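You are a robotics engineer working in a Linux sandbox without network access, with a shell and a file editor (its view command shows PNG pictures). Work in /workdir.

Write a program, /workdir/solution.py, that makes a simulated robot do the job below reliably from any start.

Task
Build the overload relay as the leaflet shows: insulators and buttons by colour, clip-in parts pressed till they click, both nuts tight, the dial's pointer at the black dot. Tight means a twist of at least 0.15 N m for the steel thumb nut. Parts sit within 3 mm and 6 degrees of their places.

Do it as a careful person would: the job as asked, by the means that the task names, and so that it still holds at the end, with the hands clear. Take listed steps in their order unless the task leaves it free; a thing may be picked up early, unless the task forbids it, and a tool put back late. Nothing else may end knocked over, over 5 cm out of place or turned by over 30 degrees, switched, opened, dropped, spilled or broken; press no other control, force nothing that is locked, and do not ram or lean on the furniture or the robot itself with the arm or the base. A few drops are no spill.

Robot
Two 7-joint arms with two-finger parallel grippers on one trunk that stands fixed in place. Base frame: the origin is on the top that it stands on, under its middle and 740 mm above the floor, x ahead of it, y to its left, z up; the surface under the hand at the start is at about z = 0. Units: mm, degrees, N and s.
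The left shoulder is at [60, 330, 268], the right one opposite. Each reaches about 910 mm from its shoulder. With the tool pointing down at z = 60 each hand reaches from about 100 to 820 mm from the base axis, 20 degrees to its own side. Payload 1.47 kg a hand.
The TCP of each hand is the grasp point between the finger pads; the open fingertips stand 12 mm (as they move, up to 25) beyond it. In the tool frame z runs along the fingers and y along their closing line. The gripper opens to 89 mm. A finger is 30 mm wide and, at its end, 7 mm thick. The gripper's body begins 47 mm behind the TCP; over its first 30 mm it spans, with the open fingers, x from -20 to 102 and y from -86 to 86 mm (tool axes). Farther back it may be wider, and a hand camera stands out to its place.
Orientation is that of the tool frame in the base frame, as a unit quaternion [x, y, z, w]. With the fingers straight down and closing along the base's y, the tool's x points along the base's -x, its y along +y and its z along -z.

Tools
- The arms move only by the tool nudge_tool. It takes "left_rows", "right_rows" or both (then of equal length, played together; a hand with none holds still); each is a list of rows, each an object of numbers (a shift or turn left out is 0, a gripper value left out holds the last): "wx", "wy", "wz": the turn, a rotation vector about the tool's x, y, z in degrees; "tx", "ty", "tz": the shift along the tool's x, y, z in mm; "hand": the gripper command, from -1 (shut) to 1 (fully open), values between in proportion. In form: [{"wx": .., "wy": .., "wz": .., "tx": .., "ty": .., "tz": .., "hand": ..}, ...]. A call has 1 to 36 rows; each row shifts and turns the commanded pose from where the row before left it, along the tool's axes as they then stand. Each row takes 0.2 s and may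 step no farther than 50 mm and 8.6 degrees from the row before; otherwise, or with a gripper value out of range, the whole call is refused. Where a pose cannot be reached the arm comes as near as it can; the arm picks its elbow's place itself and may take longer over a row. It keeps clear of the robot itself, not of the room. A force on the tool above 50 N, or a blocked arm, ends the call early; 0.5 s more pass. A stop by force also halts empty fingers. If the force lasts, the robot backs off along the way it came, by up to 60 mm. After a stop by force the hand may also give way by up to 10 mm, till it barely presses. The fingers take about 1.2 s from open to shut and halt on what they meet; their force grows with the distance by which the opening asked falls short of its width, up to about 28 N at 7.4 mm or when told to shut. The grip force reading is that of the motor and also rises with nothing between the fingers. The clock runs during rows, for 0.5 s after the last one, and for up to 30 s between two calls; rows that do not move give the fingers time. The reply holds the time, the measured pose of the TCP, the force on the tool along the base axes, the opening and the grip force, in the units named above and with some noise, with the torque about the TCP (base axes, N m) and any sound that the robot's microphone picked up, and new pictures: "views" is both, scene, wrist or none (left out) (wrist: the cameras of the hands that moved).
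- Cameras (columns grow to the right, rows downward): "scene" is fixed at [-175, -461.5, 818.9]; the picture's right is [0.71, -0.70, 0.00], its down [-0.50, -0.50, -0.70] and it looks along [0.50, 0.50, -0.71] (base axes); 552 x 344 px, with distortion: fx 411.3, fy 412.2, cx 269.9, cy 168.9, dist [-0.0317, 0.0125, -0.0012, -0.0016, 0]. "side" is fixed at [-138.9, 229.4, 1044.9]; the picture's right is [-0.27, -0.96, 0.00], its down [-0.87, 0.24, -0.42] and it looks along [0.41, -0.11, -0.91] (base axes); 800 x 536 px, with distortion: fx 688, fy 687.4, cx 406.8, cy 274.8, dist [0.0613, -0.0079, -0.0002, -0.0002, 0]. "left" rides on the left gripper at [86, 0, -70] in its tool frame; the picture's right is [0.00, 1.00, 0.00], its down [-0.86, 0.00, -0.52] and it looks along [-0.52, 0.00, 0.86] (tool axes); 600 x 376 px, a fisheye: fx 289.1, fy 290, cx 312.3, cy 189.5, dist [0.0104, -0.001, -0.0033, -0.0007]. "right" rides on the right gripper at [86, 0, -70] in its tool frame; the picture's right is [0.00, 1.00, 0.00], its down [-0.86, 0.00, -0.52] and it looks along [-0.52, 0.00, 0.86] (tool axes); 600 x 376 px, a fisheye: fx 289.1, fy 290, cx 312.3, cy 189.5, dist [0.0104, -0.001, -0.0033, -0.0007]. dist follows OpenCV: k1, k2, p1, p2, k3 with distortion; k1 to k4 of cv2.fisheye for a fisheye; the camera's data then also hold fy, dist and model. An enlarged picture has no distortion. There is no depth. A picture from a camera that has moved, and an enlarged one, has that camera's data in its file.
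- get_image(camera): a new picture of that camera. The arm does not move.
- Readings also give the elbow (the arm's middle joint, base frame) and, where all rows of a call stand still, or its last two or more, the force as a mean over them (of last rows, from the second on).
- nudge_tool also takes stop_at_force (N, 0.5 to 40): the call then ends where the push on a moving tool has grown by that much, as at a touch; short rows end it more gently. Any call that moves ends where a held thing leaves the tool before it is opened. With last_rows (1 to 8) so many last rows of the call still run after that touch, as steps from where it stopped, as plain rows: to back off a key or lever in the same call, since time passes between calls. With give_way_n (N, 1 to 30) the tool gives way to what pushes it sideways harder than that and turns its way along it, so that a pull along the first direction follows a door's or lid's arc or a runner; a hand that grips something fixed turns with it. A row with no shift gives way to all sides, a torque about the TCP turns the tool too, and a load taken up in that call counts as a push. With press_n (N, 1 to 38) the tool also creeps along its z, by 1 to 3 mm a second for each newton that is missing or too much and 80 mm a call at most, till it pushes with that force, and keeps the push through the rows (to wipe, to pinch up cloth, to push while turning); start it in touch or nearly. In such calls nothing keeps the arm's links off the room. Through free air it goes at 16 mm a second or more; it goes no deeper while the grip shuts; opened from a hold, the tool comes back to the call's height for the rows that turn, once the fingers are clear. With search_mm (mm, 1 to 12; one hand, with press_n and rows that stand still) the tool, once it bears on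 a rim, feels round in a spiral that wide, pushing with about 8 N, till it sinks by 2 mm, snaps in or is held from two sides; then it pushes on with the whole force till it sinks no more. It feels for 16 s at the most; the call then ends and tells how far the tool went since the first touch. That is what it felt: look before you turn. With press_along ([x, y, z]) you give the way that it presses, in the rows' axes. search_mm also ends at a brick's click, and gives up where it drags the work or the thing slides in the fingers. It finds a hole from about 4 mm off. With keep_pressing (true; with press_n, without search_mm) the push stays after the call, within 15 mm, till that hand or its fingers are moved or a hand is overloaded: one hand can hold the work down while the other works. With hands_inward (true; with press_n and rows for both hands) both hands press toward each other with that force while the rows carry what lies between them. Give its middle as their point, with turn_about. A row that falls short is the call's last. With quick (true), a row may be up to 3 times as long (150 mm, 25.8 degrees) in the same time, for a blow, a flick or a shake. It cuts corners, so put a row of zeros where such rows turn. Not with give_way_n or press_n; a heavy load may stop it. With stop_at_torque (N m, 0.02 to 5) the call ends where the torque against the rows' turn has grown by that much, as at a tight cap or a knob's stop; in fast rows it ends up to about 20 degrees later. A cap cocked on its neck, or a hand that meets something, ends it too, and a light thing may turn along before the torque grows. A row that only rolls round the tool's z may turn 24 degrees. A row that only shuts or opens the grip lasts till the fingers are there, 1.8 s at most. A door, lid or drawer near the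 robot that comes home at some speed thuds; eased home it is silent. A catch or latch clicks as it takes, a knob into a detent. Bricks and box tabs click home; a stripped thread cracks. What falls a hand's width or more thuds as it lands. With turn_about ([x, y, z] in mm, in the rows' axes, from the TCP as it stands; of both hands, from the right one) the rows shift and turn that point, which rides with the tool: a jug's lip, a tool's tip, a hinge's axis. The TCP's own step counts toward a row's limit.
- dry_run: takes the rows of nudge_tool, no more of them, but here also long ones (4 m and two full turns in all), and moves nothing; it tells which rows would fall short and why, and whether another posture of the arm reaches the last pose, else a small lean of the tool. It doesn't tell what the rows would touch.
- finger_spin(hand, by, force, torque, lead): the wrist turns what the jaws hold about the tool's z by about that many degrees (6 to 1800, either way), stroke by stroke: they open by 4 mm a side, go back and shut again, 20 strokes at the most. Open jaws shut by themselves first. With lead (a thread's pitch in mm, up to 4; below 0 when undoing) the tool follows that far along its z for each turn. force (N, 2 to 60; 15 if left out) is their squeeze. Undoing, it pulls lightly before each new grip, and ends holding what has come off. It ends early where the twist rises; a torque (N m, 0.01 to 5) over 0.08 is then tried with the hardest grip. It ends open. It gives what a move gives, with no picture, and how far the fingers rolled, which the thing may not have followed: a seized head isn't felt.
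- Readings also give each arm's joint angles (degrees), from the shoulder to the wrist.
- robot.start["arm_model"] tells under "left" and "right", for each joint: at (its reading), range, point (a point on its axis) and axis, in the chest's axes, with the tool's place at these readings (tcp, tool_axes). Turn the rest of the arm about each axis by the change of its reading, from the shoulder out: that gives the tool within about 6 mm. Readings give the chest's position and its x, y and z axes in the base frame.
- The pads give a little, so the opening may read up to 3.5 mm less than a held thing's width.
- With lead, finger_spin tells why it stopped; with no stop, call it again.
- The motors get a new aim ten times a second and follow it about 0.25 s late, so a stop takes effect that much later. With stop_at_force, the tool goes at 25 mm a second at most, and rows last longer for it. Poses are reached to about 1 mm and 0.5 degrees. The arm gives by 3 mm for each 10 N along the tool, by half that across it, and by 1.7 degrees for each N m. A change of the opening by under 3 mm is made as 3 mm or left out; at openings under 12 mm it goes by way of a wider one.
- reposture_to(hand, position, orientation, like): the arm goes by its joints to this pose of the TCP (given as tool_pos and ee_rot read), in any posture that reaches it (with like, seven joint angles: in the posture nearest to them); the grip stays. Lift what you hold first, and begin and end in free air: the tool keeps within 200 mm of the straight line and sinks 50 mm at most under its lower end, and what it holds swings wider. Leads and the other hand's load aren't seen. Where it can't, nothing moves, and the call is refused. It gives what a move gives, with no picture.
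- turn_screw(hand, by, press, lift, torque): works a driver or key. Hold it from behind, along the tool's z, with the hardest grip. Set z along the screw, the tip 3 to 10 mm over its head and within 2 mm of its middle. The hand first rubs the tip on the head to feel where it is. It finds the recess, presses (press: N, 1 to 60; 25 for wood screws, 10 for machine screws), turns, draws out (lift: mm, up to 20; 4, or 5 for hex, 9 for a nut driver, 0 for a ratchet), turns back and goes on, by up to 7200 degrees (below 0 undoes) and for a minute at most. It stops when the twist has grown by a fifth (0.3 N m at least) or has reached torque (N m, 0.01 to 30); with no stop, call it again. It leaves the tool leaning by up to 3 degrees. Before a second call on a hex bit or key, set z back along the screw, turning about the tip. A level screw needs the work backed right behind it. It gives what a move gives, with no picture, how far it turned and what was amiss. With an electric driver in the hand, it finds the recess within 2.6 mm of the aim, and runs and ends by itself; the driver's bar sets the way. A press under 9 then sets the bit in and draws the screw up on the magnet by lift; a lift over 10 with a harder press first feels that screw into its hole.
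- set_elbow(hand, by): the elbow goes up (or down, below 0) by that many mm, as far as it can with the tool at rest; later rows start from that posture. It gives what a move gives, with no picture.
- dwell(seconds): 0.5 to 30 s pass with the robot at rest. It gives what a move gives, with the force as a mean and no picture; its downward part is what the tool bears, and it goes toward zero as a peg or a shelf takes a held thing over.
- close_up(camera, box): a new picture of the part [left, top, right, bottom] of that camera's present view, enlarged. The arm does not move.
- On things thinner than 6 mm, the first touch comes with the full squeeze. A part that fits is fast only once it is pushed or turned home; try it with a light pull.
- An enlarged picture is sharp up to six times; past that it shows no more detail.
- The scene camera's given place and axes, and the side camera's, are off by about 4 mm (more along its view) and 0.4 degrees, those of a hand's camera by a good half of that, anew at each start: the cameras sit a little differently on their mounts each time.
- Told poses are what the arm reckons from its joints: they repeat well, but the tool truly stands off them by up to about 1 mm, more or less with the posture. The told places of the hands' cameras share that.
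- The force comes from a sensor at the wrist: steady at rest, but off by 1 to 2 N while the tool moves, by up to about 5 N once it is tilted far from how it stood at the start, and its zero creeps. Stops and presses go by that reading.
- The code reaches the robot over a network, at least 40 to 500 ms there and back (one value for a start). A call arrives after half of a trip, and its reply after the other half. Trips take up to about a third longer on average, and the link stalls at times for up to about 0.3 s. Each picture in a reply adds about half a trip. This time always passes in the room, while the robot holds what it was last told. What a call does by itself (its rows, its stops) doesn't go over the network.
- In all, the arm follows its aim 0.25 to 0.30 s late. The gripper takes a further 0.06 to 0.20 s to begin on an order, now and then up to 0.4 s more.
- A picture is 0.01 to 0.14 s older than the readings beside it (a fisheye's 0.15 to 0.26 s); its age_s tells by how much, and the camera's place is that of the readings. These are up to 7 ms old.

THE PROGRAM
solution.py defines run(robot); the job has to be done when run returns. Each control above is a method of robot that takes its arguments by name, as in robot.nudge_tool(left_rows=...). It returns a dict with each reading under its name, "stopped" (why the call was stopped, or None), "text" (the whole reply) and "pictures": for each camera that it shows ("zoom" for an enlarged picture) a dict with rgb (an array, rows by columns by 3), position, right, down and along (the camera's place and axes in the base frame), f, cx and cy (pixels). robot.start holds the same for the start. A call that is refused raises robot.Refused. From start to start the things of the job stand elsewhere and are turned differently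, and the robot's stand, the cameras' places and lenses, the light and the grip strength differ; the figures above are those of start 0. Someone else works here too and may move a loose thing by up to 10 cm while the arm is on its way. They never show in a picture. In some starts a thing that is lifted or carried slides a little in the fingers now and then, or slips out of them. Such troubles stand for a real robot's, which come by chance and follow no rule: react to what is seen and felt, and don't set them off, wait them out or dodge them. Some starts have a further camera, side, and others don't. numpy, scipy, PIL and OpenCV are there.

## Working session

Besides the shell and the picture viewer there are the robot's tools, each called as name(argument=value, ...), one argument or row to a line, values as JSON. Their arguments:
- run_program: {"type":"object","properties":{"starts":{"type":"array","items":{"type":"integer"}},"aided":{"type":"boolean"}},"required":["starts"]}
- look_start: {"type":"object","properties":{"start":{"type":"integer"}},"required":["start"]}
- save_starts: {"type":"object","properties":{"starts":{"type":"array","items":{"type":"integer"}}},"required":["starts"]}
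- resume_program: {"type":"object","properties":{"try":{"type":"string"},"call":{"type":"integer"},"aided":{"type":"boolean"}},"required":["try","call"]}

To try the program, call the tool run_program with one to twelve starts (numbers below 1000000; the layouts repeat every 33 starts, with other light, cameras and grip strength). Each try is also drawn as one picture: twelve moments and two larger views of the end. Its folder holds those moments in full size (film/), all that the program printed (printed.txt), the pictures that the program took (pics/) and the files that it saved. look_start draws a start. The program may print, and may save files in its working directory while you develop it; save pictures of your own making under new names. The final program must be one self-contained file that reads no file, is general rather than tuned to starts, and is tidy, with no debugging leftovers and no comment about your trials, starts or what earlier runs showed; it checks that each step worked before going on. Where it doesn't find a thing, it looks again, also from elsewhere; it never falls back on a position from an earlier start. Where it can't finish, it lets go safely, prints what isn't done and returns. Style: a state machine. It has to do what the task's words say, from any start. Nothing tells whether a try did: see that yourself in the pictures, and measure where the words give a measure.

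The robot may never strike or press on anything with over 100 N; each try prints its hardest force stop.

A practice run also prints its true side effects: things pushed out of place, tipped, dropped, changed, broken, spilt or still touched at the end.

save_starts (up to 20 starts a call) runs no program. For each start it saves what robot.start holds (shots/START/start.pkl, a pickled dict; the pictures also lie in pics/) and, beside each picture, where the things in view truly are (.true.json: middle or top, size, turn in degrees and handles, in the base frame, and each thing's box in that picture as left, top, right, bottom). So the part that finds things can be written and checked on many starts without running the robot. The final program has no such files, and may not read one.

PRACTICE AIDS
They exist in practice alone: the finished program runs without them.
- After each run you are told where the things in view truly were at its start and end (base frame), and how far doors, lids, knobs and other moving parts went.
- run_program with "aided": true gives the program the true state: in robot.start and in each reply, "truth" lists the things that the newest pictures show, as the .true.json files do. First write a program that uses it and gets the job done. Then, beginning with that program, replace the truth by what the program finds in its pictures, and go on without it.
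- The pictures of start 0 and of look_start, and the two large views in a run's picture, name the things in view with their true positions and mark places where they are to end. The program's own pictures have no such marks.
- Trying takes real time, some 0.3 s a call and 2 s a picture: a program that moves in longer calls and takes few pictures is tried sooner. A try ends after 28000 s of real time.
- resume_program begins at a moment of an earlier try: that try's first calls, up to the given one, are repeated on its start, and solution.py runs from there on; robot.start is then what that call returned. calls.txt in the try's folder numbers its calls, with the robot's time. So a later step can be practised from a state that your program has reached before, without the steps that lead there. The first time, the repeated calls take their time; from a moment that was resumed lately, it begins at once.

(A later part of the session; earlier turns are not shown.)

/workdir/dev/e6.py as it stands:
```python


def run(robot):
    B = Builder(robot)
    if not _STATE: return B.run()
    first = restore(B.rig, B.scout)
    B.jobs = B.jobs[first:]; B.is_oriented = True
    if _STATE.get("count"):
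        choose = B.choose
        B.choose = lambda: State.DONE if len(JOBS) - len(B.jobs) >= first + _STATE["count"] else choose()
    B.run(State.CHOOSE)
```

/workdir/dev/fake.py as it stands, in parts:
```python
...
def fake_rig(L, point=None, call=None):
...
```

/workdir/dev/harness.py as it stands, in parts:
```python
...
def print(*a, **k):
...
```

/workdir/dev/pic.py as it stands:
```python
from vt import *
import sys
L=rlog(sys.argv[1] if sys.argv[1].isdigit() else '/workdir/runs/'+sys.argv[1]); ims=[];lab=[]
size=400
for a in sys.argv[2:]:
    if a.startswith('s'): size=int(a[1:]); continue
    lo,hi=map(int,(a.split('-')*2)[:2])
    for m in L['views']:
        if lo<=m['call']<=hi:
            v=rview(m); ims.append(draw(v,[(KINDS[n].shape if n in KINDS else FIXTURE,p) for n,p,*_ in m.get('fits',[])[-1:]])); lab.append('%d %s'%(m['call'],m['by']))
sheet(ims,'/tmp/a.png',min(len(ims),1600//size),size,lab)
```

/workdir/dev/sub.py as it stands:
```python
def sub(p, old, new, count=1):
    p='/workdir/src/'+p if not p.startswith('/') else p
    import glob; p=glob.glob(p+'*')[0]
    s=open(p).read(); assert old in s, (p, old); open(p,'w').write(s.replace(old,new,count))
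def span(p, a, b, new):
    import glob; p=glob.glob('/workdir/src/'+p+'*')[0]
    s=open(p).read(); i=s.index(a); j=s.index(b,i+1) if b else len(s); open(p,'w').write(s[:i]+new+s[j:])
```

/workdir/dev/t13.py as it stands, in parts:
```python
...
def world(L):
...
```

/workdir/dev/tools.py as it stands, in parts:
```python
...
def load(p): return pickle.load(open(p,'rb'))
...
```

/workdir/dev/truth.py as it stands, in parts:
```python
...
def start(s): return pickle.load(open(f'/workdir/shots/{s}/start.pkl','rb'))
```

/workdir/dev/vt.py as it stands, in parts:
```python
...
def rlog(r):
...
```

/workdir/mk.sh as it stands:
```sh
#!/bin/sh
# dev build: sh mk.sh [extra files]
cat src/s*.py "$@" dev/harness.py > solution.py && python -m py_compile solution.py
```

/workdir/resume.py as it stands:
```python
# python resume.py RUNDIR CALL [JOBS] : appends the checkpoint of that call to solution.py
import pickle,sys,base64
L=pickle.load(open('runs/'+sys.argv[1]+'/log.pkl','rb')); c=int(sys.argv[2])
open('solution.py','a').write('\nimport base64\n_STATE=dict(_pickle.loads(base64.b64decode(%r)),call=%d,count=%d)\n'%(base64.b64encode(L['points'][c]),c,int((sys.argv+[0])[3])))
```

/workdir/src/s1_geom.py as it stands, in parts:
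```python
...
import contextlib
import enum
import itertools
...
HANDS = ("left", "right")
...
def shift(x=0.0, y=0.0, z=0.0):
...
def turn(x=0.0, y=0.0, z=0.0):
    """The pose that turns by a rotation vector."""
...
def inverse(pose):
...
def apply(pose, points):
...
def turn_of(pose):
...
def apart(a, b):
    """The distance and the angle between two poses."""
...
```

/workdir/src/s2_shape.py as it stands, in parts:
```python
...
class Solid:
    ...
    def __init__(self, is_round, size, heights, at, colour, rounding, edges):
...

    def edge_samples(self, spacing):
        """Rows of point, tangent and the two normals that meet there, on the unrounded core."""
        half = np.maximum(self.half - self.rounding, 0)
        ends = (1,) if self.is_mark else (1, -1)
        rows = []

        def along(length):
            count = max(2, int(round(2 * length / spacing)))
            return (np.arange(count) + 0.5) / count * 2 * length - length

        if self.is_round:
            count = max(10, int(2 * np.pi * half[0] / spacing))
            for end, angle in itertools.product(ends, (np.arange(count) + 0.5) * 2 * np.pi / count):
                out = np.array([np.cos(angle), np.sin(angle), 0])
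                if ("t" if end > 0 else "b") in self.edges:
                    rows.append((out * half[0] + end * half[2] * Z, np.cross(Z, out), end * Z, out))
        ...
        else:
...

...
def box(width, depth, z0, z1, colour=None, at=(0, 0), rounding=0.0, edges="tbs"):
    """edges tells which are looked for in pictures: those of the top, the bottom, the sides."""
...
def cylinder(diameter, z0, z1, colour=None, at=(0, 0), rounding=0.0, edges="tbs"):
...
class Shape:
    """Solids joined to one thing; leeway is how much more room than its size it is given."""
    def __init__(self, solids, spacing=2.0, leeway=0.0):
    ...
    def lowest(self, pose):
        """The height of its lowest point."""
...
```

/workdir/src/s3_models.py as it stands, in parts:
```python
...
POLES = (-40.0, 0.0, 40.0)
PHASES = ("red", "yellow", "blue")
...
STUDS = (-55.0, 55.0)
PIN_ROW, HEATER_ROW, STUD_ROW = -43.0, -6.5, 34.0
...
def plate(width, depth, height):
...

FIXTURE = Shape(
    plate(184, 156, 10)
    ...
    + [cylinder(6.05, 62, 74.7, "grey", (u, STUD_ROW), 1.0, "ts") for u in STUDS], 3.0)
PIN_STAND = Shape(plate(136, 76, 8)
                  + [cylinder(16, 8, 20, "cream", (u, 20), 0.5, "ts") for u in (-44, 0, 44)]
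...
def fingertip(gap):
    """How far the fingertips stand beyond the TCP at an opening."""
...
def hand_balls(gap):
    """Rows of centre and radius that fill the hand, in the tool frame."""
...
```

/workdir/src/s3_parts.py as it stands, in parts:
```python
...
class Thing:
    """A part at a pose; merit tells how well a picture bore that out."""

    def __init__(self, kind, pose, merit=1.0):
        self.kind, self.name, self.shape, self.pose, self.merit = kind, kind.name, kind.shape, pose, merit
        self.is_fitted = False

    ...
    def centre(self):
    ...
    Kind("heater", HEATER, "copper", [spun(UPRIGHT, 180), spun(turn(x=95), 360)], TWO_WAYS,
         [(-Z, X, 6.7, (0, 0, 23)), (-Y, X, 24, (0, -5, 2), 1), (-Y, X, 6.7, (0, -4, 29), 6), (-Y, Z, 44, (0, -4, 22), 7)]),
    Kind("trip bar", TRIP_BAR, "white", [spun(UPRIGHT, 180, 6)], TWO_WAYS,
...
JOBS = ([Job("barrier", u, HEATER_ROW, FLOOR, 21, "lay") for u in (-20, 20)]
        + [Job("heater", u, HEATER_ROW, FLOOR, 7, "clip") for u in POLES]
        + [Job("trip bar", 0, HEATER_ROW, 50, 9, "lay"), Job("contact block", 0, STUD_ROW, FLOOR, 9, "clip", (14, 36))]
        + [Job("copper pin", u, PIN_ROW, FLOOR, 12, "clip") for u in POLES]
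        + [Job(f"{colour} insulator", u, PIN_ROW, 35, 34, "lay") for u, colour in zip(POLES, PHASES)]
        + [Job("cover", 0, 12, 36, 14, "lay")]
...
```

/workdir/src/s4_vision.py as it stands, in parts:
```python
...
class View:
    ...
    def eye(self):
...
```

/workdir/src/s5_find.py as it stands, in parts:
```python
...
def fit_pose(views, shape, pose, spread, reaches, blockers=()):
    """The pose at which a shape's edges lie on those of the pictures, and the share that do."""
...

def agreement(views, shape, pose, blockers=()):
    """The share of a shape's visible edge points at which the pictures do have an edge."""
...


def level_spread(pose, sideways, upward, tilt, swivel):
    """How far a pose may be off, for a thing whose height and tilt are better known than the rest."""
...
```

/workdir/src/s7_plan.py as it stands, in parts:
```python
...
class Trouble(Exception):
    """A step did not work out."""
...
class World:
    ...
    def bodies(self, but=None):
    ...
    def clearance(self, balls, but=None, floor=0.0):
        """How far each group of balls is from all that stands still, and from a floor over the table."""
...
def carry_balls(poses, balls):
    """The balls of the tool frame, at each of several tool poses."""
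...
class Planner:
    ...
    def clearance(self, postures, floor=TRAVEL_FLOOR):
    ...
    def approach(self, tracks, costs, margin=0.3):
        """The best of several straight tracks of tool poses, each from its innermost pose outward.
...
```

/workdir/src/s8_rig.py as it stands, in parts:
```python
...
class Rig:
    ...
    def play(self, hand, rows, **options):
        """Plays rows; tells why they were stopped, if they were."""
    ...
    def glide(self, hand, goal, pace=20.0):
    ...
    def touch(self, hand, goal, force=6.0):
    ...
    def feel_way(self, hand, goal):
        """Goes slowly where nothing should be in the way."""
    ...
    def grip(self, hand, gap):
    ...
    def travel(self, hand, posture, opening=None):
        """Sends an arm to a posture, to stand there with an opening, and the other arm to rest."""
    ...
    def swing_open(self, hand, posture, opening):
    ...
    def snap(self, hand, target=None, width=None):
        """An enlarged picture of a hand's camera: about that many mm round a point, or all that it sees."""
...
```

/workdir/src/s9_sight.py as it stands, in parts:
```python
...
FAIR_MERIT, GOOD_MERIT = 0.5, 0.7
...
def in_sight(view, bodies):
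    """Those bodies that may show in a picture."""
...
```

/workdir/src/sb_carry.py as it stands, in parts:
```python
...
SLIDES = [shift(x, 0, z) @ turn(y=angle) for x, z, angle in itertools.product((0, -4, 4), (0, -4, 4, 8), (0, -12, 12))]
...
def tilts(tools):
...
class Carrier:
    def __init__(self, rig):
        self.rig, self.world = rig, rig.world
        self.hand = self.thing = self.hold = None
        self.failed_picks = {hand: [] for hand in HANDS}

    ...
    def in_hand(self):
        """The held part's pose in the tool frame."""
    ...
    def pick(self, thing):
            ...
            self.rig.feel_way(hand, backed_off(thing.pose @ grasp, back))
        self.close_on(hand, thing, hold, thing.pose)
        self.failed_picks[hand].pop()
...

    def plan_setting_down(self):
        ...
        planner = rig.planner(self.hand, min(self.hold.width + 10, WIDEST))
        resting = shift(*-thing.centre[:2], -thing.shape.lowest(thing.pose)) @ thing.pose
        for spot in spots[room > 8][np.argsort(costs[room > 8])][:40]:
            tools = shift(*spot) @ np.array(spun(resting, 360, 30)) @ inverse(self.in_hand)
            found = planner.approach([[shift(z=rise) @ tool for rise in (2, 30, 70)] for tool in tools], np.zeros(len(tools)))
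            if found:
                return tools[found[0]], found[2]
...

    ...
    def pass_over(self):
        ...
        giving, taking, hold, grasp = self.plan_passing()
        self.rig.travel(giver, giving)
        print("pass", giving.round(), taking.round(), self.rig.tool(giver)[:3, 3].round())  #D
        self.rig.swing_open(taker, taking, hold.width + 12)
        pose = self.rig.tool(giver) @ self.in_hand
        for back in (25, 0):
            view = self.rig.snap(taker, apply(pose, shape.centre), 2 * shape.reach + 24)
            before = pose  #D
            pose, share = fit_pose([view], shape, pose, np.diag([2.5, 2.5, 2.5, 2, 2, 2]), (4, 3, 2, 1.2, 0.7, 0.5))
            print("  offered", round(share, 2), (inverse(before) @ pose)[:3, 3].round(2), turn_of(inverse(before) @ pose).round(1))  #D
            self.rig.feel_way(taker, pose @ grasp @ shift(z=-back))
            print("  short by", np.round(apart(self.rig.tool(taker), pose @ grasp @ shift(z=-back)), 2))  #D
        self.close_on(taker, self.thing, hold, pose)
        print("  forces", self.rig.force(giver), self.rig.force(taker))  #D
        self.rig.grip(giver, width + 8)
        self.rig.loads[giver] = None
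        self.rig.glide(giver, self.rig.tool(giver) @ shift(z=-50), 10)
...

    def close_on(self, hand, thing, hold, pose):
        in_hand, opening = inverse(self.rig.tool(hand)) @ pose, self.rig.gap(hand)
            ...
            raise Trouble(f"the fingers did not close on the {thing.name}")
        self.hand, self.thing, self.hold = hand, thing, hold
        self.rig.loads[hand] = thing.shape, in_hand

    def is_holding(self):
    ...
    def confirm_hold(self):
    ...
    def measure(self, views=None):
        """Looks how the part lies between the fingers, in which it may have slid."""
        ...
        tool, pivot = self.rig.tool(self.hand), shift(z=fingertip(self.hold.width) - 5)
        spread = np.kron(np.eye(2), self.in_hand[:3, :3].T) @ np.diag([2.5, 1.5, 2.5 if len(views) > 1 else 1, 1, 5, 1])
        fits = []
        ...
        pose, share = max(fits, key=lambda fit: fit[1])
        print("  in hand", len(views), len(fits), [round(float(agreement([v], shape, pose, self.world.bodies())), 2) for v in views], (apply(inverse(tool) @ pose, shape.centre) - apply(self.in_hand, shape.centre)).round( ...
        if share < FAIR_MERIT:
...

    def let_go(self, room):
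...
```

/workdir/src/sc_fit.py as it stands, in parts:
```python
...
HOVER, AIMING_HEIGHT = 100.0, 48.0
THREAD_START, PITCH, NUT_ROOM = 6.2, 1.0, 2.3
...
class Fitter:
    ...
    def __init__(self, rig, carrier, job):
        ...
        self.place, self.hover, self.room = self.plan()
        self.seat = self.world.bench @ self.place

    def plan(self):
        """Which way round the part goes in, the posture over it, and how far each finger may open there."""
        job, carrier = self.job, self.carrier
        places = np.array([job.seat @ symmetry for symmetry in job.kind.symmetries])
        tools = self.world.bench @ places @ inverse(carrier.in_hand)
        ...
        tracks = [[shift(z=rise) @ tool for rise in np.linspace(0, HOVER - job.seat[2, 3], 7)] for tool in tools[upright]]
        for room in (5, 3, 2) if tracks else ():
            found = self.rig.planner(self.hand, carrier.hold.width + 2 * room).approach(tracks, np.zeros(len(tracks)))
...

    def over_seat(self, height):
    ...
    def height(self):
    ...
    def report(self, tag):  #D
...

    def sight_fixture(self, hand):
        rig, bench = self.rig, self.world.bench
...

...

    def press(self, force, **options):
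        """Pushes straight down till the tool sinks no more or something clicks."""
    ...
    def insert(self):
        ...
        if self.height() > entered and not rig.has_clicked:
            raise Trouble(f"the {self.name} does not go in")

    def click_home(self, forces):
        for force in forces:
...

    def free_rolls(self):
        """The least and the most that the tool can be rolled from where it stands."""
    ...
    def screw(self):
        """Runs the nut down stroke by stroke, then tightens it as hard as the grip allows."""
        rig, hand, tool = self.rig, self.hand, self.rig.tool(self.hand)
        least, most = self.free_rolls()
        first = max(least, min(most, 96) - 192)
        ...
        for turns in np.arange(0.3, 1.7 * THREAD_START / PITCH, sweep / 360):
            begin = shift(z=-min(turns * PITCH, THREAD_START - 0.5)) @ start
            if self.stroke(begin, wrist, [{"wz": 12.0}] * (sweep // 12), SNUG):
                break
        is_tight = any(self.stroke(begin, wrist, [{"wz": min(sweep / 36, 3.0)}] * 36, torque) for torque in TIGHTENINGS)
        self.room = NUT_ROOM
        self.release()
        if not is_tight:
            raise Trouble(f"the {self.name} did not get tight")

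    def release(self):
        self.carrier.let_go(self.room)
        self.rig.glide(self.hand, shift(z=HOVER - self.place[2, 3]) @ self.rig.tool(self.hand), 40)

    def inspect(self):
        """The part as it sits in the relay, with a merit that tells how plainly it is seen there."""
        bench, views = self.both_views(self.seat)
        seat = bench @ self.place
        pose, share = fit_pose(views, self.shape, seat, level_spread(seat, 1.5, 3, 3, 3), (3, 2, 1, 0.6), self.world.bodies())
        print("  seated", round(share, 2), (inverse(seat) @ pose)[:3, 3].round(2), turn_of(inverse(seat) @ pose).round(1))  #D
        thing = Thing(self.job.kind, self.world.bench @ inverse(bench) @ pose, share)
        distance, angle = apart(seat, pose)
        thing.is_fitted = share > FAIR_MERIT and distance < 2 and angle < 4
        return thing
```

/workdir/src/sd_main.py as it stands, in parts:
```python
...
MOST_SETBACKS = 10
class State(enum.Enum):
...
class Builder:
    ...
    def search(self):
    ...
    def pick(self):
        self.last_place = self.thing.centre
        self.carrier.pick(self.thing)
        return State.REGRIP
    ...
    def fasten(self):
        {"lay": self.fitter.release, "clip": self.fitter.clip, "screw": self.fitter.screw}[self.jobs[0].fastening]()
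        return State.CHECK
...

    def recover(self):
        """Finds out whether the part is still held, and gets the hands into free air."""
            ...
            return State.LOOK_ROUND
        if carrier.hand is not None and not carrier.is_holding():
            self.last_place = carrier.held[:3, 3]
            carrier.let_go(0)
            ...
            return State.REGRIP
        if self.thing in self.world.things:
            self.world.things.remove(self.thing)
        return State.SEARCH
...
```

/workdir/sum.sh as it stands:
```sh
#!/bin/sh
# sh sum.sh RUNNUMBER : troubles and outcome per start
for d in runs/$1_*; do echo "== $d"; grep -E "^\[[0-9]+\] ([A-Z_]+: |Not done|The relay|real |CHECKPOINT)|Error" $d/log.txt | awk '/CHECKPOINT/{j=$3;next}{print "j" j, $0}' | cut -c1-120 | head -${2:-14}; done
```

```bash
cd /workdir && sh sum.sh 027
```

```text
== runs/027_start10
j2 [165] REGRIP: there is no room to set the heater down
j2 [166] REGRIP: there is no room to set the heater down
j2 [167] REGRIP: there is no room to set the heater down
j2 [168] REGRIP: there is no room to set the heater down
j2 [169] REGRIP: there is no room to set the heater down
j2 [173] Not done: heater, heater, heater, trip bar, contact block, copper pin, copper pin, copper pin, red insulator, y
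j2 [173] real 232 s, cpu 22 s, calls 173, pictures 54
== runs/027_start13
j13 [783] CHECK: the cover does not sit in its place
j13 [924] SEARCH: no cover is to be seen
j13 [1054] SEARCH: no cover is to be seen
j13 [1182] SEARCH: no cover is to be seen
j13 [1183] Not done: cover, thumb nut, thumb nut, red button, blue button, dial
j13 [1183] real 1672 s, cpu 150 s, calls 1183, pictures 392
== runs/027_start16
j4 [287] PICK: the heater is not where it was
j6 [457] FASTEN: the right hand was stopped on its way
j6 [619] SEARCH: no contact block is to be seen
j6 [770] SEARCH: no contact block is to be seen
j6 [905] SEARCH: no contact block is to be seen
j6 [907] Not done: contact block, copper pin, copper pin, copper pin, red insulator, yellow insulator, blue insulator, c
j6 [907] real 1169 s, cpu 185 s, calls 907, pictures 340
== runs/027_start17
j3 [232] REGRIP: there is no room to set the heater down
j3 [233] REGRIP: there is no room to set the heater down
j3 [234] REGRIP: there is no room to set the heater down
j3 [235] REGRIP: there is no room to set the heater down
j3 [236] REGRIP: there is no room to set the heater down
j3 [244] Not done: heater, heater, trip bar, contact block, copper pin, copper pin, copper pin, red insulator, yellow in
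j3 [244] real 329 s, cpu 25 s, calls 244, pictures 75
== runs/027_start2
j18 [1037] The relay is built.
j18 [1037] real 1742 s, cpu 63 s, calls 1037, pictures 264
== runs/027_start5
j18 [1247] The relay is built.
j18 [1247] real 1875 s, cpu 119 s, calls 1247, pictures 359
```

```bash
cd /workdir
grep -E "^\[(15[0-9]|16[0-5])\]" runs/027_start10/log.txt | cut -c1-150 | head -9; echo; grep -E "^\[(22[0-9]|23[0-2])\]" runs/027_start17/log.txt | cut -c1-150 | head -8; echo;  grep -E "^\[(7[5-7][0-9]|78[0-3])\]" runs/027_start13/log.txt | cut -c1-140 | head -20; echo; grep -E "^\[(44[0-9]|45[0-9])\]" runs/027_start16/log.txt | cut -c1-220 | head -20
```

```text
[155]   offered 0.69 [-4.14 -0.12 -4.  ] [1.9 7.2 0.3]
[157]   short by [1.25 0.42]
[159]   offered 0.65 [3.46 0.23 2.9 ] [ 2.5 -4.2  1.8]
[160]   short by [1.04 0.34]
[161]   gap 6.5 6.7
[161]   forces [ 0.1 -0.4  0.2] [0.3 0.9 0.2]
[165]   in hand 1 36 [0.82] [ 0.54 -0.03 -3.12] [-1.4  4.7  0.3]
[165] REGRIP: there is no room to set the heater down
[165]    text: None None

[223]   offered 0.94 [-0.67 -0.27  2.25] [ 1.   0.5 -0.4]
[224]   short by [1.17 0.2 ]
[226]   offered 0.88 [ 0.21  0.05 -1.03] [-1.7 -0.2 -0.6]
[227]   short by [0.99 0.25]
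[228]   gap 6.1 6.7
[228]   forces [ 1.6  0.  -0.3] [-1.8  0.4  0.4]
[232]   in hand 1 1 [0.89] [-0.15  0.3   0.01] [-2.1 -0.4  0.4]
[232] REGRIP: there is no room to set the heater down

[751]   seen [0.87 0.97 0.96] [1.48 0.1 ]
[754]   seen [0.87 0.99 0.98] [0.18 0.05]
[756]   gap 26.0 26
[759]   in hand 1 1 [0.88] [-0.38  0.29  0.37] [ 0.1 -0.1 -0.1]
[762]   in hand 1 1 [0.83] [ 0.02 -0.08 -0.42] [ 0. -0.  0.]
[767]   fixture left 0.94 [-0.14 -0.79  0.42] [-0.1  -0.07 -0.  ]
[768]   fixture right 0.9 [ 0.22  0.13 -0.28] [ 0.01 -0.05 -0.02]
[770]   in hand 2 1 [0.88, 0.8] [0.1  0.03 0.18] [-0.1 -0.  -0. ]
[771]     corrected [ 0.1  0.4 17.7] [ 0.1  0.  -0.4] [ 0.  0. -1.] -0.0 gap 26.0  
[772]     touch [ 0.4  0.8 13.1] [ 0.1  0.  -0.4] [ 0.  0. -0.] -0.0 gap 26.0 stopped in row 4 (left hand): the force on the tool changed by
[773]     press 5 {'give_way_n': 2} [ 0.2  0.2 12.5] [-0.4  0.2  0.1] [-1.  1.  4.] -0.051 gap 26.0  
[774]     press 8 {'search_mm': 3} [1.3 0.2 0.3] [ 0.7 -0.2  0.3] [ 0.  0. -0.] 0.031 gap 26.0 stopped in row 8 (left hand): it sank and bea
[775]     press 8 {'search_mm': 3} [ 1.8 -0.5 -0.6] [ 0.2 -0.1  0.4] [2. 3. 6.] -0.13 gap 26.0  
[780]   fixture left 0.4 [-0.05 -0.54  0.31] [-0.43 -0.07  0.03]
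[781]   fixture right 0.43 [ 0.28  0.25 -0.28] [ 0.16  0.08 -0.05]
[783]   seated 0.69 [ 1.8  -1.35 -0.75] [-0.1  0.1  0.5]
[783] CHECK: the cover does not sit in its place
[783]    text: None None

[440]   fixture left 0.7 [-0.16  0.66 -0.21] [-0.24 -0.2  -0.03]
[441]   fixture right 0.69 [0.29 0.01 0.56] [ 0.37 -0.17  0.03]
[443]   in hand 2 1 [0.88, 0.69] [-1.    0.   -0.06] [-0.4 -0.2  0.1]
[444]     corrected [ 0.4  0.4 12.4] [ 0.4 -0.   0.3] [-0. -1. -0.] 0.009 gap 23.9  
[445]     touch [-0.4  0.4  1.1] [-0.1  0.  -0.4] [-0. -1.  1.] -0.003 gap 23.9 stopped in row 6 (right hand): the force on the tool changed by as muc 
[446]     press 5 {'give_way_n': 2} [-0.5  0.4  1. ] [-0.1  0.  -0.2] [-1. -2.  3.] 0.029 gap 23.9  
[447]     press 10 {'give_way_n': 2} [-0.5  0.5  1. ] [ 0.   0.  -0.3] [-1. -3.  9.] 0.045 gap 23.9  
[448]     press 17 {'give_way_n': 2} [-0.5  0.6  0.9] [ 0.1  0.1 -0.3] [-1. -3. 17.] 0.056 gap 23.9  
[455]     press 17 {'give_way_n': 2} [-1.9 -0.  12.8] [ 0.5  0.7 -0.1] [-1. -2. 16.] -0.025 gap 14.4  
[456]     press 24 {'give_way_n': 2} [-0.9 -0.3 11.6] [ 0.8  1.4 -0.3] [-3. -5. 27.] 0.089 gap 16.7  snap
[457] FASTEN: the right hand was stopped on its way
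[457]    text: stopped in row 2 (right hand): the held thing left the tool; the commanded pose is now the measured one None
```

```bash
cd /workdir/dev && python pic.py 027_start13 s400 780-783 && cp /tmp/a.png /tmp/a1.png && python pic.py 027_start10 s400 155-165 && cp /tmp/a.png /tmp/a2.png && python pic.py 027_start16 s400 441 && python -c "
import cv2,numpy as np
a,b,c=[cv2.imread('/tmp/%s.png'%n) for n in ('a1','a2','a')]
cv2.imwrite('/tmp/a.png',np.vstack([a,np.hstack([b,c])]))"; grep -E "calib (left|right)" ../runs/027_start*/log.txt | cut -c13-140
```

```text
start10/log.txt:[21] calib left [ 0.43  3.48 -2.59  0.14  0.15 -0.13] [297.72 164.17  -2.55] [  0.01  -0.08 -85.53]
start10/log.txt:[36] calib right [-0.19  1.08 -0.14  0.26 -0.01 -0.01] [297.61 164.05  -3.36] [ -0.04  -0.14 -85.48]
start13/log.txt:[21] calib left [-3.16 -0.32  3.88 -0.03 -0.06  0.1 ] [307.96 121.69  -7.27] [  0.07   0.11 -85.4 ]
start13/log.txt:[36] calib right [ 3.32 -0.99 -5.19  0.01 -0.25 -0.03] [308.85 121.66  -7.73] [  0.16   0.09 -85.41]
start16/log.txt:[20] calib left [-0.46  0.22  2.11  0.11  0.13 -0.05] [ 314.93 -104.98   -4.01] [ -0.03   0.06 -94.63]
start16/log.txt:[35] calib right [ 0.74  2.57 -5.51  0.25 -0.1  -0.01] [ 314.3  -104.65   -3.48] [ -0.     0.02 -94.75]
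start17/log.txt:[20] calib left [ 0.8  -0.27 -4.16  0.13 -0.09  0.17] [326.11 -24.5   -7.18] [  0.06   0.01 -83.63]
start17/log.txt:[35] calib right [ 0.1  -0.83 -3.04  0.01  0.04  0.14] [326.7  -23.34  -8.46] [  0.13   0.05 -83.71]
start2/log.txt:[20] calib left [ 1.15  0.34  1.84  0.19  0.14 -0.21] [339.07 -95.28  -9.22] [  0.01  -0.02 -86.84]
start2/log.txt:[35] calib right [ 0.67 -1.08 -2.71  0.05  0.09  0.1 ] [339.52 -95.29 -10.22] [  0.01  -0.01 -86.83]
start5/log.txt:[20] calib left [-1.48  0.7   2.5   0.06 -0.12 -0.02] [308.87  33.86  -2.58] [ -0.04   0.08 -83.08]
start5/log.txt:[35] calib right [-3.67 -3.35 -1.44 -0.01  0.1  -0.35] [309.02  34.15  -2.35] [ -0.     0.06 -83.13]
```

View /tmp/a.png

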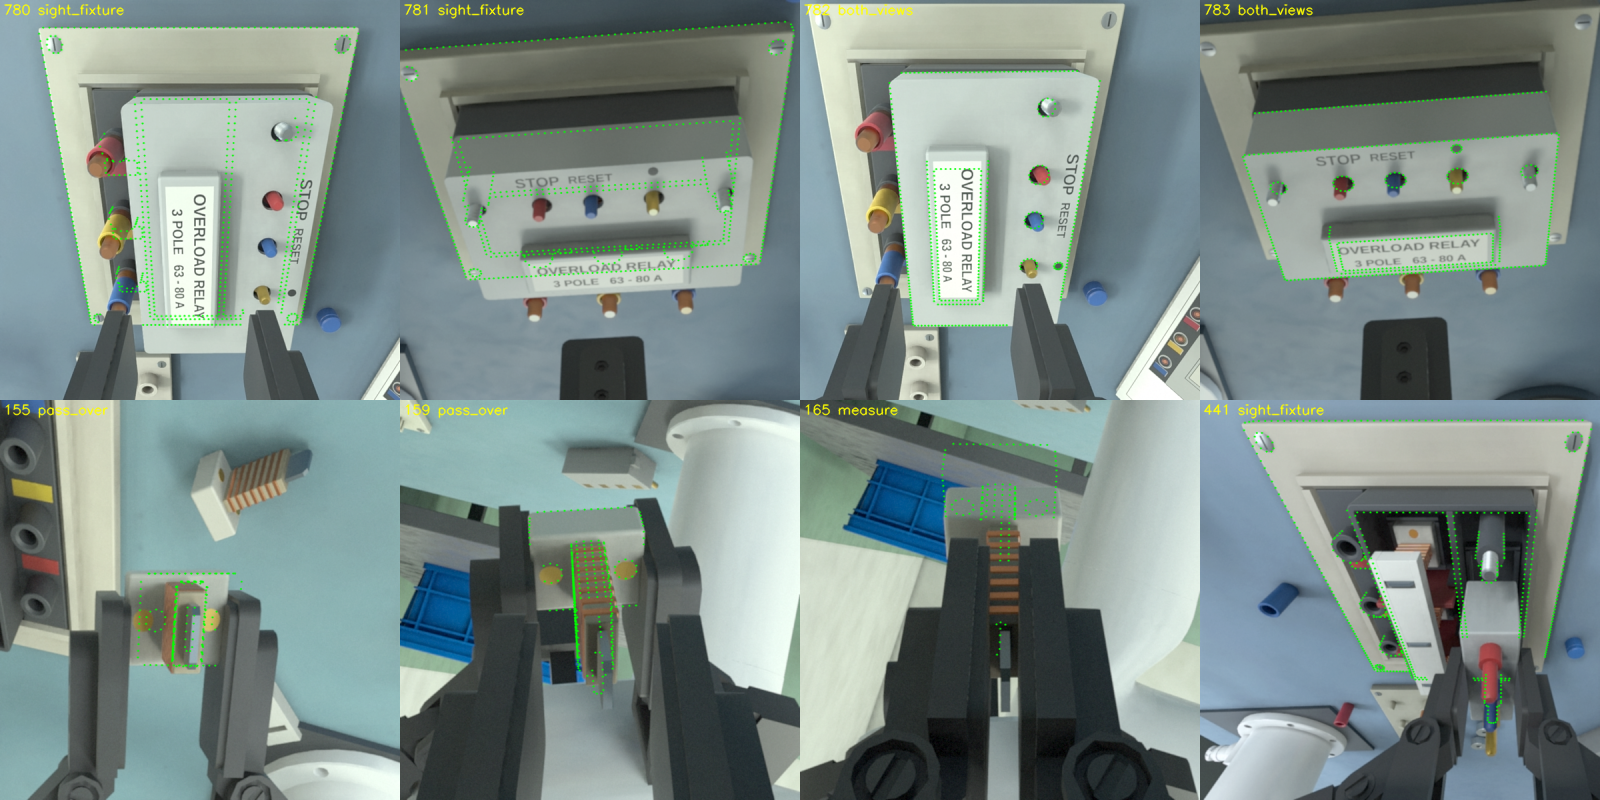

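```bash
cd /workdir/dev && cat > calls.py <<'E'
from vt import *
import sys
L=load('/workdir/runs/'+sys.argv[1]+'/log.pkl'); h=sys.argv[2]
for i in range(int(sys.argv[3]),int(sys.argv[4])+1):
    n,k,r,_=L['calls'][i-1]
    if n=='close_up': continue
    print(i,n[:6],len(k.get(h+'_rows',[])),{a[:9]:b for a,b in k.items() if isinstance(b,(int,float))},r[h+'_tool_pos'],r[h+'_force'],r[h+'_finger_gap'],r[h+'_finger_force'],(r['stopped'] or '')[15:70],r.get('heard',''))
E
python calls.py 027_start16 right 448 460; grep -h -B1 -E "press .* gap 0\.[0-9]" ../runs/027_start*/log.txt | cut -c1-120 | head -6
cat > t24.py <<'E'
from fake import *
for r,pt,c,h,n in (('027_start10',None,165,None,2),('027_start17',None,232,None,3)):
    L=rlog('/workdir/runs/'+r); rig,scout=fake_rig(L,pt,c)
    m=[m for m in L['views'] if m['call']==c][0]; h=m['hand']; pose=max(m['fits'],key=lambda f:f[3])[1]
    ih=inverse(m['tool'])@pose; job=JOBS[n]; W=rig.world
    print(r,h,apply(inverse(ih),(0,0,fingertip(6.7))).round(1))
    for s in job.kind.symmetries:
        tool=W.bench@job.seat@s@inverse(ih); b=carry_balls(tool[None],hand_balls(10.7))
        c=np.array([W.clearance(b[:,[k]])[0] for k in range(b.shape[1])]); print(tilts(tool[None]),c.min(),hand_balls(10.7)[c.argmin()],apply(inverse(W.bench),b[0,c.argmin(),:3]))
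E
python t24.py
```

```text
448 nudge_ 8 {'press_n': 17, 'give_way_': 2} [348.8, -101.7, 63.3] [-0.6, -2.8, 17.4] 23.9 27.6  
449 nudge_ 1 {} [348.5, -101.8, 63.4] [0.0, -1.0, 0.2] 30.0 0.1  
450 nudge_ 3 {} [346.1, -104.2, 140.9] [0.2, -1.0, 0.2] 30.0 0.1  
451 nudge_ 1 {} [349.7, -101.4, 148.1] [-0.4, -1.0, 0.5] 30.0 0.0  
452 nudge_ 1 {} [349.2, -101.9, 148.1] [-0.6, -0.9, 0.2] 14.1 0.1  
453 nudge_ 22 {'stop_at_f': 6.0} [347.0, -102.3, 83.0] [0.2, -0.8, 0.0] 14.1 0.0  
454 nudge_ 5 {'stop_at_f': 6.0} [347.8, -101.2, 76.3] [-0.2, -1.2, 1.4] 14.1 0.1 5 (right hand): the force on the tool changed by as muc 
455 nudge_ 8 {'press_n': 17, 'give_way_': 2} [347.9, -100.7, 75.3] [-0.6, -2.2, 16.2] 14.4 1.4  
456 nudge_ 8 {'press_n': 24, 'give_way_': 2} [347.2, -102.2, 74.1] [-2.7, -5.4, 26.6] 16.7 5.0  snap
457 nudge_ 2 {} [346.9, -104.6, 136.9] [-0.3, -1.0, 0.0] 14.4 0.1 2 (right hand): the held thing left the tool; the comma 
458 dwell 0 {'seconds': 1.5} [346.9, -104.5, 136.8] [-0.5, -1.0, 0.0] 14.4 0.0  
459 repost 0 {} [346.9, -104.4, 136.8] [-0.5, -0.9, -0.2] 14.4 0.0  
460 repost 0 {} [346.9, -104.5, 136.8] [-0.4, -0.8, 0.0] 14.4 0.1  
[926]     press 17 {'give_way_n': 2} [ 0.4 -0.2  1.2] [-0.6 -0.6 -0. ] [-2.  1. 17.] 0.02 gap 14.8  
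[933]     press 17 {'give_way_n': 2} [ 1.1  0.5 11.8] [-0.7 -1.3  0.1] [-2.  1. 17.] 0.009 gap 0.0  
[934]     press 24 {'give_way_n': 2} [ 1.3  0.4 11.3] [-0.9 -1.5  0.1] [-2.  2. 24.] 0.009 gap 0.0  
[935]     press 31 {'give_way_n': 2} [ 0.9  0.8 10.4] [-1.1 -1.4  0. ] [-2.  2. 32.] 0.019 gap 0.0  snap
--
[979]     press 17 {'give_way_n': 2} [-0.4  0.1  1.7] [-0.6  1.  -1.6] [-1.  0. 15.] -0.15 gap 14.8  
027_start10 right [-0.8  1.  20.6]
[5.08719239] -1.9429228968584553 [13.          8.35       21.83727378  3.        ] [-49.15397454 -18.64920873  37.1570771 ]
[4.91712068] -1.9429228968584553 [13.          8.35       21.83727378  3.        ] [-30.84602546   5.64920873  37.1570771 ]
027_start17 left [-0.6  0.  22.7]
[2.18186505] -0.5857377726747481 [10.         11.65        9.83727378  6.3       ] [-12.72793608 -16.50365161  52.13793525]
[2.42568138] -0.3597177806358483 [-10.          11.65         9.83727378   6.3       ] [ 12.90029392 -16.49517654  52.0069191 ]
```

```bash
cd /workdir
PYTHONPATH=dev python - <<'E'
from sub import *
span('s3_models','FIXTURE = Shape(','PIN_STAND = ','''HOUSING = ([box(132, 108, 10, 15.2, "black", edges=""), box(132.1, 84.2, 10, 36.1, "black", (0, 12), 0.8, "t"),
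            box(126.1, 41.1, 36, 36, "black", (0, HEATER_ROW)), box(126.1, 34, 36, 36, "black", (0, STUD_ROW))]
           + [cylinder(15.9, 15, 27.4, "black", (u, PIN_ROW), 0.8, "ts") for u in POLES]
           + [box(8.15, 18.15, 15.4, 15.4, colour, (u + 14, PIN_ROW)) for u, colour in zip(POLES, PHASES)]
           + [cylinder(11.3, 15, 62, "black", (u, STUD_ROW), 0.5, "ts") for u in STUDS]
           + [cylinder(6.05, 62, 74.7, "grey", (u, STUD_ROW), 1.0, "ts") for u in STUDS])
FIXTURE = Shape(plate(184, 156, 10) + [box(145, 121, 10, 15, "cream", edges="")] + HOUSING, 3.0)
''')
sub('s2','''    def edge_samples(self, spacing):''','''    def shifted(self, offset):
        solid = copy.copy(self)
        solid.centre = self.centre + offset
        return solid

    def edge_samples(self, spacing):''')
sub('s1','import enum','import copy\nimport enum')
sub('s5','''def agreement(''','''def best_fit(views, shape, guesses, spread, blockers=()):
    """The best of the fits from several guesses; the first alone will do if it is beyond doubt."""
    fits = []
    for guess in guesses:
        fits += [fit_pose(views, shape, guess, spread, (reach, 1.2, 0.7, 0.4), blockers) for reach in (3, 1.5)]
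        if max(share for _, share in fits[:2]) > 0.8:
            break
    best_fit.count = len(fits) // 2  #D
    return max(fits, key=lambda fit: fit[1] - apart(fit[0], guesses[0])[0] / 100)


def agreement(''')
span('sb','''        for back in (25, 0):''','''        print("  forces"''','''        for back in (25, 0):
            view = self.rig.snap(taker, apply(pose, shape.centre), 2 * shape.reach + 24)
            before = pose  #D
            guesses = [pose @ shift(*offset) for offset in itertools.product((0, -2.5, 2.5), repeat=3)]
            pose, share = best_fit([view], shape, guesses, np.diag([2, 2, 2, 1, 1, 1]))
            print("  offered", best_fit.count, round(share, 2), (inverse(before) @ pose)[:3, 3].round(2), turn_of(inverse(before) @ pose).round(1))  #D
            if share < FAIR_MERIT:
                raise Trouble(f"the {self.thing.name} is not where it is held out")
            self.rig.feel_way(taker, pose @ grasp @ shift(z=-back))
        self.close_on(taker, self.thing, hold, pose, grasp)
''')
sub('sb','''        self.rig.travel(giver, giving)
''','''        self.rig.travel(giver, giving)
        self.measure()
''')
sub('sb','pose = self.rig.tool(giver) @ self.in_hand','pose = self.held')
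sub('sb','self.close_on(hand, thing, hold, thing.pose)','self.close_on(hand, thing, hold, thing.pose, grasp)')
sub('sb','def close_on(self, hand, thing, hold, pose):','def close_on(self, hand, thing, hold, pose, grasp):')
sub('sb','self.hand, self.thing, self.hold = hand, thing, hold','self.hand, self.thing, self.hold, self.grasp = hand, thing, hold, grasp')
sub('sb','self.hand = self.thing = self.hold = None','self.hand = self.thing = self.hold = self.grasp = None')
span('sb','        spread = np.kron(np.eye(2), self.in_hand','        print("  in hand"','''        spread = np.kron(np.eye(2), self.in_hand[:3, :3].T) @ np.diag([2.5, 1.5, 2.5 if len(views) > 1 else 1, 0.2, 5, 0.3])
        squaring = turn(*np.degrees(np.cross((self.in_hand @ self.grasp)[:3, 1], Y)))
        guesses = [tool @ pivot @ slide @ squaring @ inverse(pivot) @ self.in_hand for slide in SLIDES]
        pose, share = best_fit(views, shape, guesses, spread, self.world.bodies())
''')
sub('sb','len(views), len(fits), [round','len(views), best_fit.count, [round')
sub('sb','''        resting = shift(*-thing.centre[:2], -thing.shape.lowest(thing.pose)) @ thing.pose
''','''        attitudes = [attitude @ symmetry for attitude in sum(thing.kind.attitudes, []) for symmetry in thing.kind.symmetries]
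        attitude = min(attitudes, key=lambda attitude: (attitude @ self.grasp)[2, 2])
        resting = shift(*-apply(attitude, thing.shape.centre)[:2], -thing.shape.lowest(attitude)) @ attitude
''')
sub('s3_parts','[(-Z, X, 6.7, (0, 0, 23)),','[(-Z, X, 6.7, (0, 0, 24)),')
span('sc','        for room in (5, 3, 2) if tracks','            if found:','''        for room, margin in ((5, 0.3), (3, 0.3), (2, 0.3), (2, -3)) if tracks else ():
            planner = self.rig.planner(self.hand, carrier.hold.width + 2 * room)
            found = planner.approach(tracks, np.zeros(len(tracks)), margin)
''')
sub('sc','''        self.seat = self.world.bench @ self.place

''','''        self.seat = self.world.bench @ self.place
        self.relay = Shape(HOUSING + [solid.shifted(done.seat[:3, 3]) for done in JOBS[:JOBS.index(job)]
                                      if done.fastening == "clip" for solid in done.kind.shape.solids])
        self.is_fastened = False

''')
span('sc','    def sight_fixture(self','    def press(self','''    def sight_relay(self, hand, part):
        """Where a hand's camera puts the relay, which has a little play in the fixture."""
        bench = self.world.bench
        view = self.rig.snap(hand, apply(bench, (0, 0, 30)), 200)
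        blockers = in_sight(view, self.world.bodies()[1:] + [(self.shape, part)])
        pose, share = fit_pose([view], FIXTURE, bench, level_spread(bench, 2, 2, 0.3, 0.5), (3, 2, 1.3, 0.9), blockers)
        pose = pose if share > 0.35 else bench
        clipped = [job.kind.shape for job in JOBS if job.fastening == "clip"]
        blockers = [body for body in blockers if body[0] not in clipped] + [(self.shape, part)]
        relay, share2 = fit_pose([view], self.relay, pose, level_spread(pose, 1, 0.1, 0.05, 0.5), (1.5, 1, 0.7, 0.5), blockers)
        print("  fixture", hand, round(share, 2), (inverse(bench) @ pose)[:3, 3].round(2), round(share2, 2), (inverse(pose) @ relay)[:3, 3].round(2), turn_of(inverse(bench) @ relay).round(2))  #D
        return relay if share2 > 0.35 else pose

    def both_views(self, part):
        """Where the working hand's camera puts the relay, and both cameras' pictures of the part, made to agree on that."""
        relays = {hand: self.sight_relay(hand, part) for hand in HANDS}
        views = [self.rig.snap(hand, apply(part, self.shape.centre), 2 * self.shape.reach + 20) for hand in HANDS]
        for hand, view in zip(HANDS, views):
            view.camera = relays[self.hand] @ inverse(relays[hand]) @ view.camera
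        return relays[self.hand], views

''')
span('sc','    def press(self','    def free_rolls','''    def bear_down(self, force, **options):
        self.rig.play(self.hand, [{}] * 8, press_n=force, press_along=(-self.rig.tool(self.hand)[2, :3]).tolist(), **options)
        self.report("press %d %s" % (force, list(options)[0][:4]))  #D

    def press(self, force):
        """Pushes straight down, giving way sideways, till the tool sinks no more or something clicks."""
        for _ in range(4):
            before = self.rig.tool(self.hand)
            self.bear_down(force, give_way_n=2)
            if self.rig.has_clicked or (before - self.rig.tool(self.hand))[2, 3] < 2:
                return

    def insert(self):
        """Lowers the part into its guides, as far as it goes without force."""
        rig, job = self.rig, self.job
        entered = {"lay": 2.0, "clip": 3.5, "screw": THREAD_START + 2.0}[job.fastening]
        rig.has_clicked = False
        rig.feel_way(self.hand, self.over_seat(job.entry + 3))
        self.report("corrected")  #D
        rig.touch(self.hand, self.over_seat(-4))
        self.report("touch")  #D
        self.carrier.confirm_hold()
        self.press(5)
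        if self.height() > max(job.entry - 3, entered):
            self.bear_down(8, search_mm=3)
            self.press(5)
        for force in (10, 17):
            if entered < self.height() < job.entry - 3:
                self.press(force)
        if self.height() > entered and not rig.has_clicked:
            raise Trouble(f"the {self.name} does not go in")

    def fasten(self):
        {"lay": self.lay, "clip": self.clip, "screw": self.screw}[self.job.fastening]()

    def lay(self):
        self.is_fastened = True
        self.release()

    def click_home(self, forces):
        for force in forces:
            if not self.rig.has_clicked:
                self.press(force)
        self.is_fastened = self.rig.has_clicked

    def clip(self):
        """Presses till it clicks: in the grip, and then from above if the part would slide through the fingers."""
        self.click_home((10, 17, 22) if self.job.push else (10, 17, 24, 31, 38, 38))
        self.release()
        if self.job.push and not self.is_fastened:
            self.push_from_above()

    def push_from_above(self):
        rig, (gap, top) = self.rig, self.job.push
        above = rig.tool(self.hand)
        tool = shift(*apply(self.seat, (0, 0, top)) - apply(above, (0, 0, fingertip(gap)))) @ above
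        rig.grip(self.hand, gap)
        rig.feel_way(self.hand, shift(z=10) @ tool)
        rig.touch(self.hand, shift(z=-3) @ tool)
        self.click_home((17, 24, 31, 38, 38))
        rig.grip(self.hand, gap + 12)
        rig.glide(self.hand, above, 48)

''')
sub('sc','''        is_tight = any(''','''        self.is_fastened = any(''')
sub('sc','''        if not is_tight:
            raise Trouble(f"the {self.name} did not get tight")
''','')
sub('sc','min(turns * PITCH, THREAD_START - 0.5)','min(turns * PITCH, height - 0.9)')
sub('sc','rig, hand, tool = self.rig, self.hand, self.rig.tool(self.hand)\n        least','rig, hand, tool, height = self.rig, self.hand, self.rig.tool(self.hand), self.height()\n        least')
span('sc','    def release(self)',None,'''    def release(self):
        self.carrier.let_go(self.room)
        self.rig.glide(self.hand, shift(z=HOVER - self.place[2, 3]) @ self.rig.tool(self.hand), 48)

    def inspect(self):
        """How the part lies off its seat; None if it is not to be seen there."""
        relay, views = self.both_views(self.seat)
        self.seat = relay @ self.place
        guesses = [self.seat @ shift(*offset) for offset in itertools.product((0, -4, 4), (0, -4, 4), (0, 4, 8, 14, 21))]
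        pose, share = best_fit(views, self.shape, guesses, level_spread(self.seat, 1.5, 3, 3, 3), self.world.bodies())
        print("  seated", best_fit.count, round(share, 2), (inverse(self.seat) @ pose)[:3, 3].round(2), turn_of(inverse(self.seat) @ pose).round(1))  #D
        return inverse(self.seat) @ pose if share > FAIR_MERIT else None

    def retake(self, height):
        """Grips the part again where it stands in its guides."""
        carrier, pose = self.carrier, shift(z=height) @ self.seat
        self.rig.swing_open(self.hand, self.hover, carrier.hold.width + 2 * self.room)
        self.rig.feel_way(self.hand, pose @ carrier.grasp)
        carrier.close_on(self.hand, carrier.thing, carrier.hold, pose, carrier.grasp)
        self.press(5)


''')
span('sd','''        {"lay": self.fitter.release''','    def recover','''        self.fitter.fasten()
        return State.CHECK

    def check(self):
        """A part that is home ends its job; one that stands in its guides is fastened again; any other is fetched anew."""
        fitter, job = self.fitter, self.jobs[0]
        offset = fitter.inspect()
        if offset is not None:
            distance, angle = apart(offset, np.eye(4))
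            if fitter.is_fastened and distance < 2.5 and angle < 5:
                self.world.things.append(Thing(job.kind, self.world.bench @ fitter.place, is_fitted=True))
                self.jobs.pop(0)
                self.fitter, self.last_place, self.setbacks = None, None, 0
                return State.CHOOSE
            if job.fastening != "lay" and np.hypot(*offset[:2, 3]) < 2.5 and angle < 5 and self.setbacks < MOST_SETBACKS:
                self.setbacks += 3
                fitter.retake(offset[2, 3])
                return State.FASTEN
            self.world.things.append(Thing(job.kind, fitter.seat @ offset))
        self.fitter, self.last_place = None, fitter.seat[:3, 3]
        raise Trouble(f"the {job.kind.name} does not sit in its place")

''')
sub('sd','''        if carrier.hand is not None and not carrier.is_holding():
''','''        if self.fitter and self.fitter.is_engaged and carrier.hand:
            self.fitter.release()
        if carrier.hand is not None and not carrier.is_holding():
''')
sub('sd','''        if self.thing in self.world.things:
''','''        if self.fitter and self.fitter.is_engaged:
            return State.CHECK
        if self.thing in self.world.things:
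''')
sub('sd','''        self.last_place = self.thing.centre
''','''        self.fitter, self.last_place = None, self.thing.centre
''')
sub('sc','        self.is_fastened = False\n','        self.is_engaged = self.is_fastened = False\n')
sub('sc','''            raise Trouble(f"the {self.name} does not go in")
''','''            raise Trouble(f"the {self.name} does not go in")
        self.is_engaged = True
''')
sub('s3_parts','def __init__(self, kind, pose, merit=1.0):','def __init__(self, kind, pose, merit=1.0, is_fitted=False):')
sub('s3_parts','self.is_fitted = False','self.is_fitted = is_fitted')
E
sh mk.sh dev/e6.py
cat > dev/stats.py <<'E'
import re,sys,glob,collections,numpy as np
np.set_printoptions(suppress=True,precision=2,linewidth=170)
N='barrier barrier heater heater heater bar block pin pin pin ins ins ins cover nut nut button button dial'.split()
D=collections.defaultdict(list)
for f in sum([sorted(glob.glob('/workdir/runs/%s_*/log.txt'%r)) for r in sys.argv[2:]],[]):
    j=None
    for l in open(f):
        if 'CHECKPOINT' in l: j=int(l.split()[-1])
        m=re.match(r'\[\d+\]\s+('+sys.argv[1]+')(.*)',l)
        if m and j is not None:
            v=[g for g in re.findall(r'\[([-\d. ]+)\]',m[2]) if len(g.split())==3]
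            sh=re.search(r'(?:^ \d+)? \[?([\d.]+)',m[2])
            D[N[j]].append(list(map(float,v[0].split()))+[float(sh[1])])
for k,v in D.items(): v=np.array(v); print('%-8s'%k,len(v),'mean',v.mean(0)[:3],'sd',v.std(0)[:3],'max',np.abs(v).max(0)[:3],'share',v[:,3].min(),np.median(v[:,3]).round(2))
E
python dev/stats.py "in hand 1" 027; python dev/stats.py "in hand 2" 027; grep -h snap runs/027*/log.txt | awk '{print $3}' | sort -n | uniq -c | tr '\n' ' '
```

```text
barrier  24 mean [-0.05 -0.08  0.02] sd [0.41 0.28 0.17] max [1.   0.78 0.45] share 0.97 1.0
heater   43 mean [-0.15  0.09  0.09] sd [0.45 0.39 0.62] max [1.43 1.13 3.12] share 0.78 0.97
bar      10 mean [0.08 0.18 0.02] sd [0.34 0.47 0.48] max [0.84 1.27 0.98] share 0.94 0.98
block    24 mean [ 0.09 -0.   -0.03] sd [0.38 0.47 0.31] max [0.84 0.93 0.84] share 0.84 0.94
pin      18 mean [ 0.22 -0.05 -0.45] sd [0.31 0.41 0.28] max [1.07 0.83 1.03] share 0.7 0.91
ins      18 mean [-0.52  0.02  0.57] sd [0.44 0.34 0.4 ] max [1.15 0.7  1.25] share 0.77 0.88
cover    6 mean [-0.22 -0.06  0.05] sd [0.14 0.26 0.24] max [0.38 0.53 0.42] share 0.83 0.86
nut      8 mean [-0.22 -0.1   0.12] sd [0.31 0.18 0.21] max [0.64 0.45 0.44] share 0.78 0.93
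button   8 mean [-0.46 -0.03  0.43] sd [0.25 0.33 0.3 ] max [0.87 0.84 0.88] share 0.86 0.9
dial     4 mean [ 0.61  0.13 -0.6 ] sd [0.56 0.19 0.8 ] max [1.37 0.3  1.58] share 0.92 0.92
barrier  12 mean [-0.07 -0.01  0.08] sd [0.61 0.22 0.79] max [1.42 0.42 2.13] share 0.95 1.0
heater   13 mean [ 0.18  0.08 -0.08] sd [0.47 0.31 0.62] max [1.26 0.67 1.64] share 0.61 0.96
bar      4 mean [-0.11 -0.16  0.22] sd [0.45 0.08 0.4 ] max [0.71 0.28 0.65] share 0.92 0.96
block    4 mean [-0.45  0.06  0.31] sd [0.34 0.12 0.25] max [1.   0.26 0.57] share 0.71 0.88
pin      9 mean [-0.03  0.07  0.18] sd [0.25 0.27 0.32] max [0.44 0.6  0.66] share 0.93 0.95
ins      9 mean [ 1.01 -0.05 -1.03] sd [0.2  0.18 0.21] max [1.28 0.32 1.46] share 0.75 0.84
cover    3 mean [ 0.36 -0.06  0.13] sd [0.23 0.07 0.29] max [0.66 0.15 0.46] share 0.77 0.83
nut      4 mean [0.23 0.16 0.04] sd [0.71 0.13 0.59] max [0.96 0.35 0.97] share 0.51 0.74
button   4 mean [ 0.56 -0.07 -0.58] sd [0.38 0.12 0.27] max [1.14 0.25 0.93] share 0.9 0.92
dial     2 mean [-0.95  0.12  0.81] sd [0.27 0.14 0.2 ] max [1.22 0.26 1.01] share 0.86 0.88
      1 10      19 17      11 24       1 31 
```

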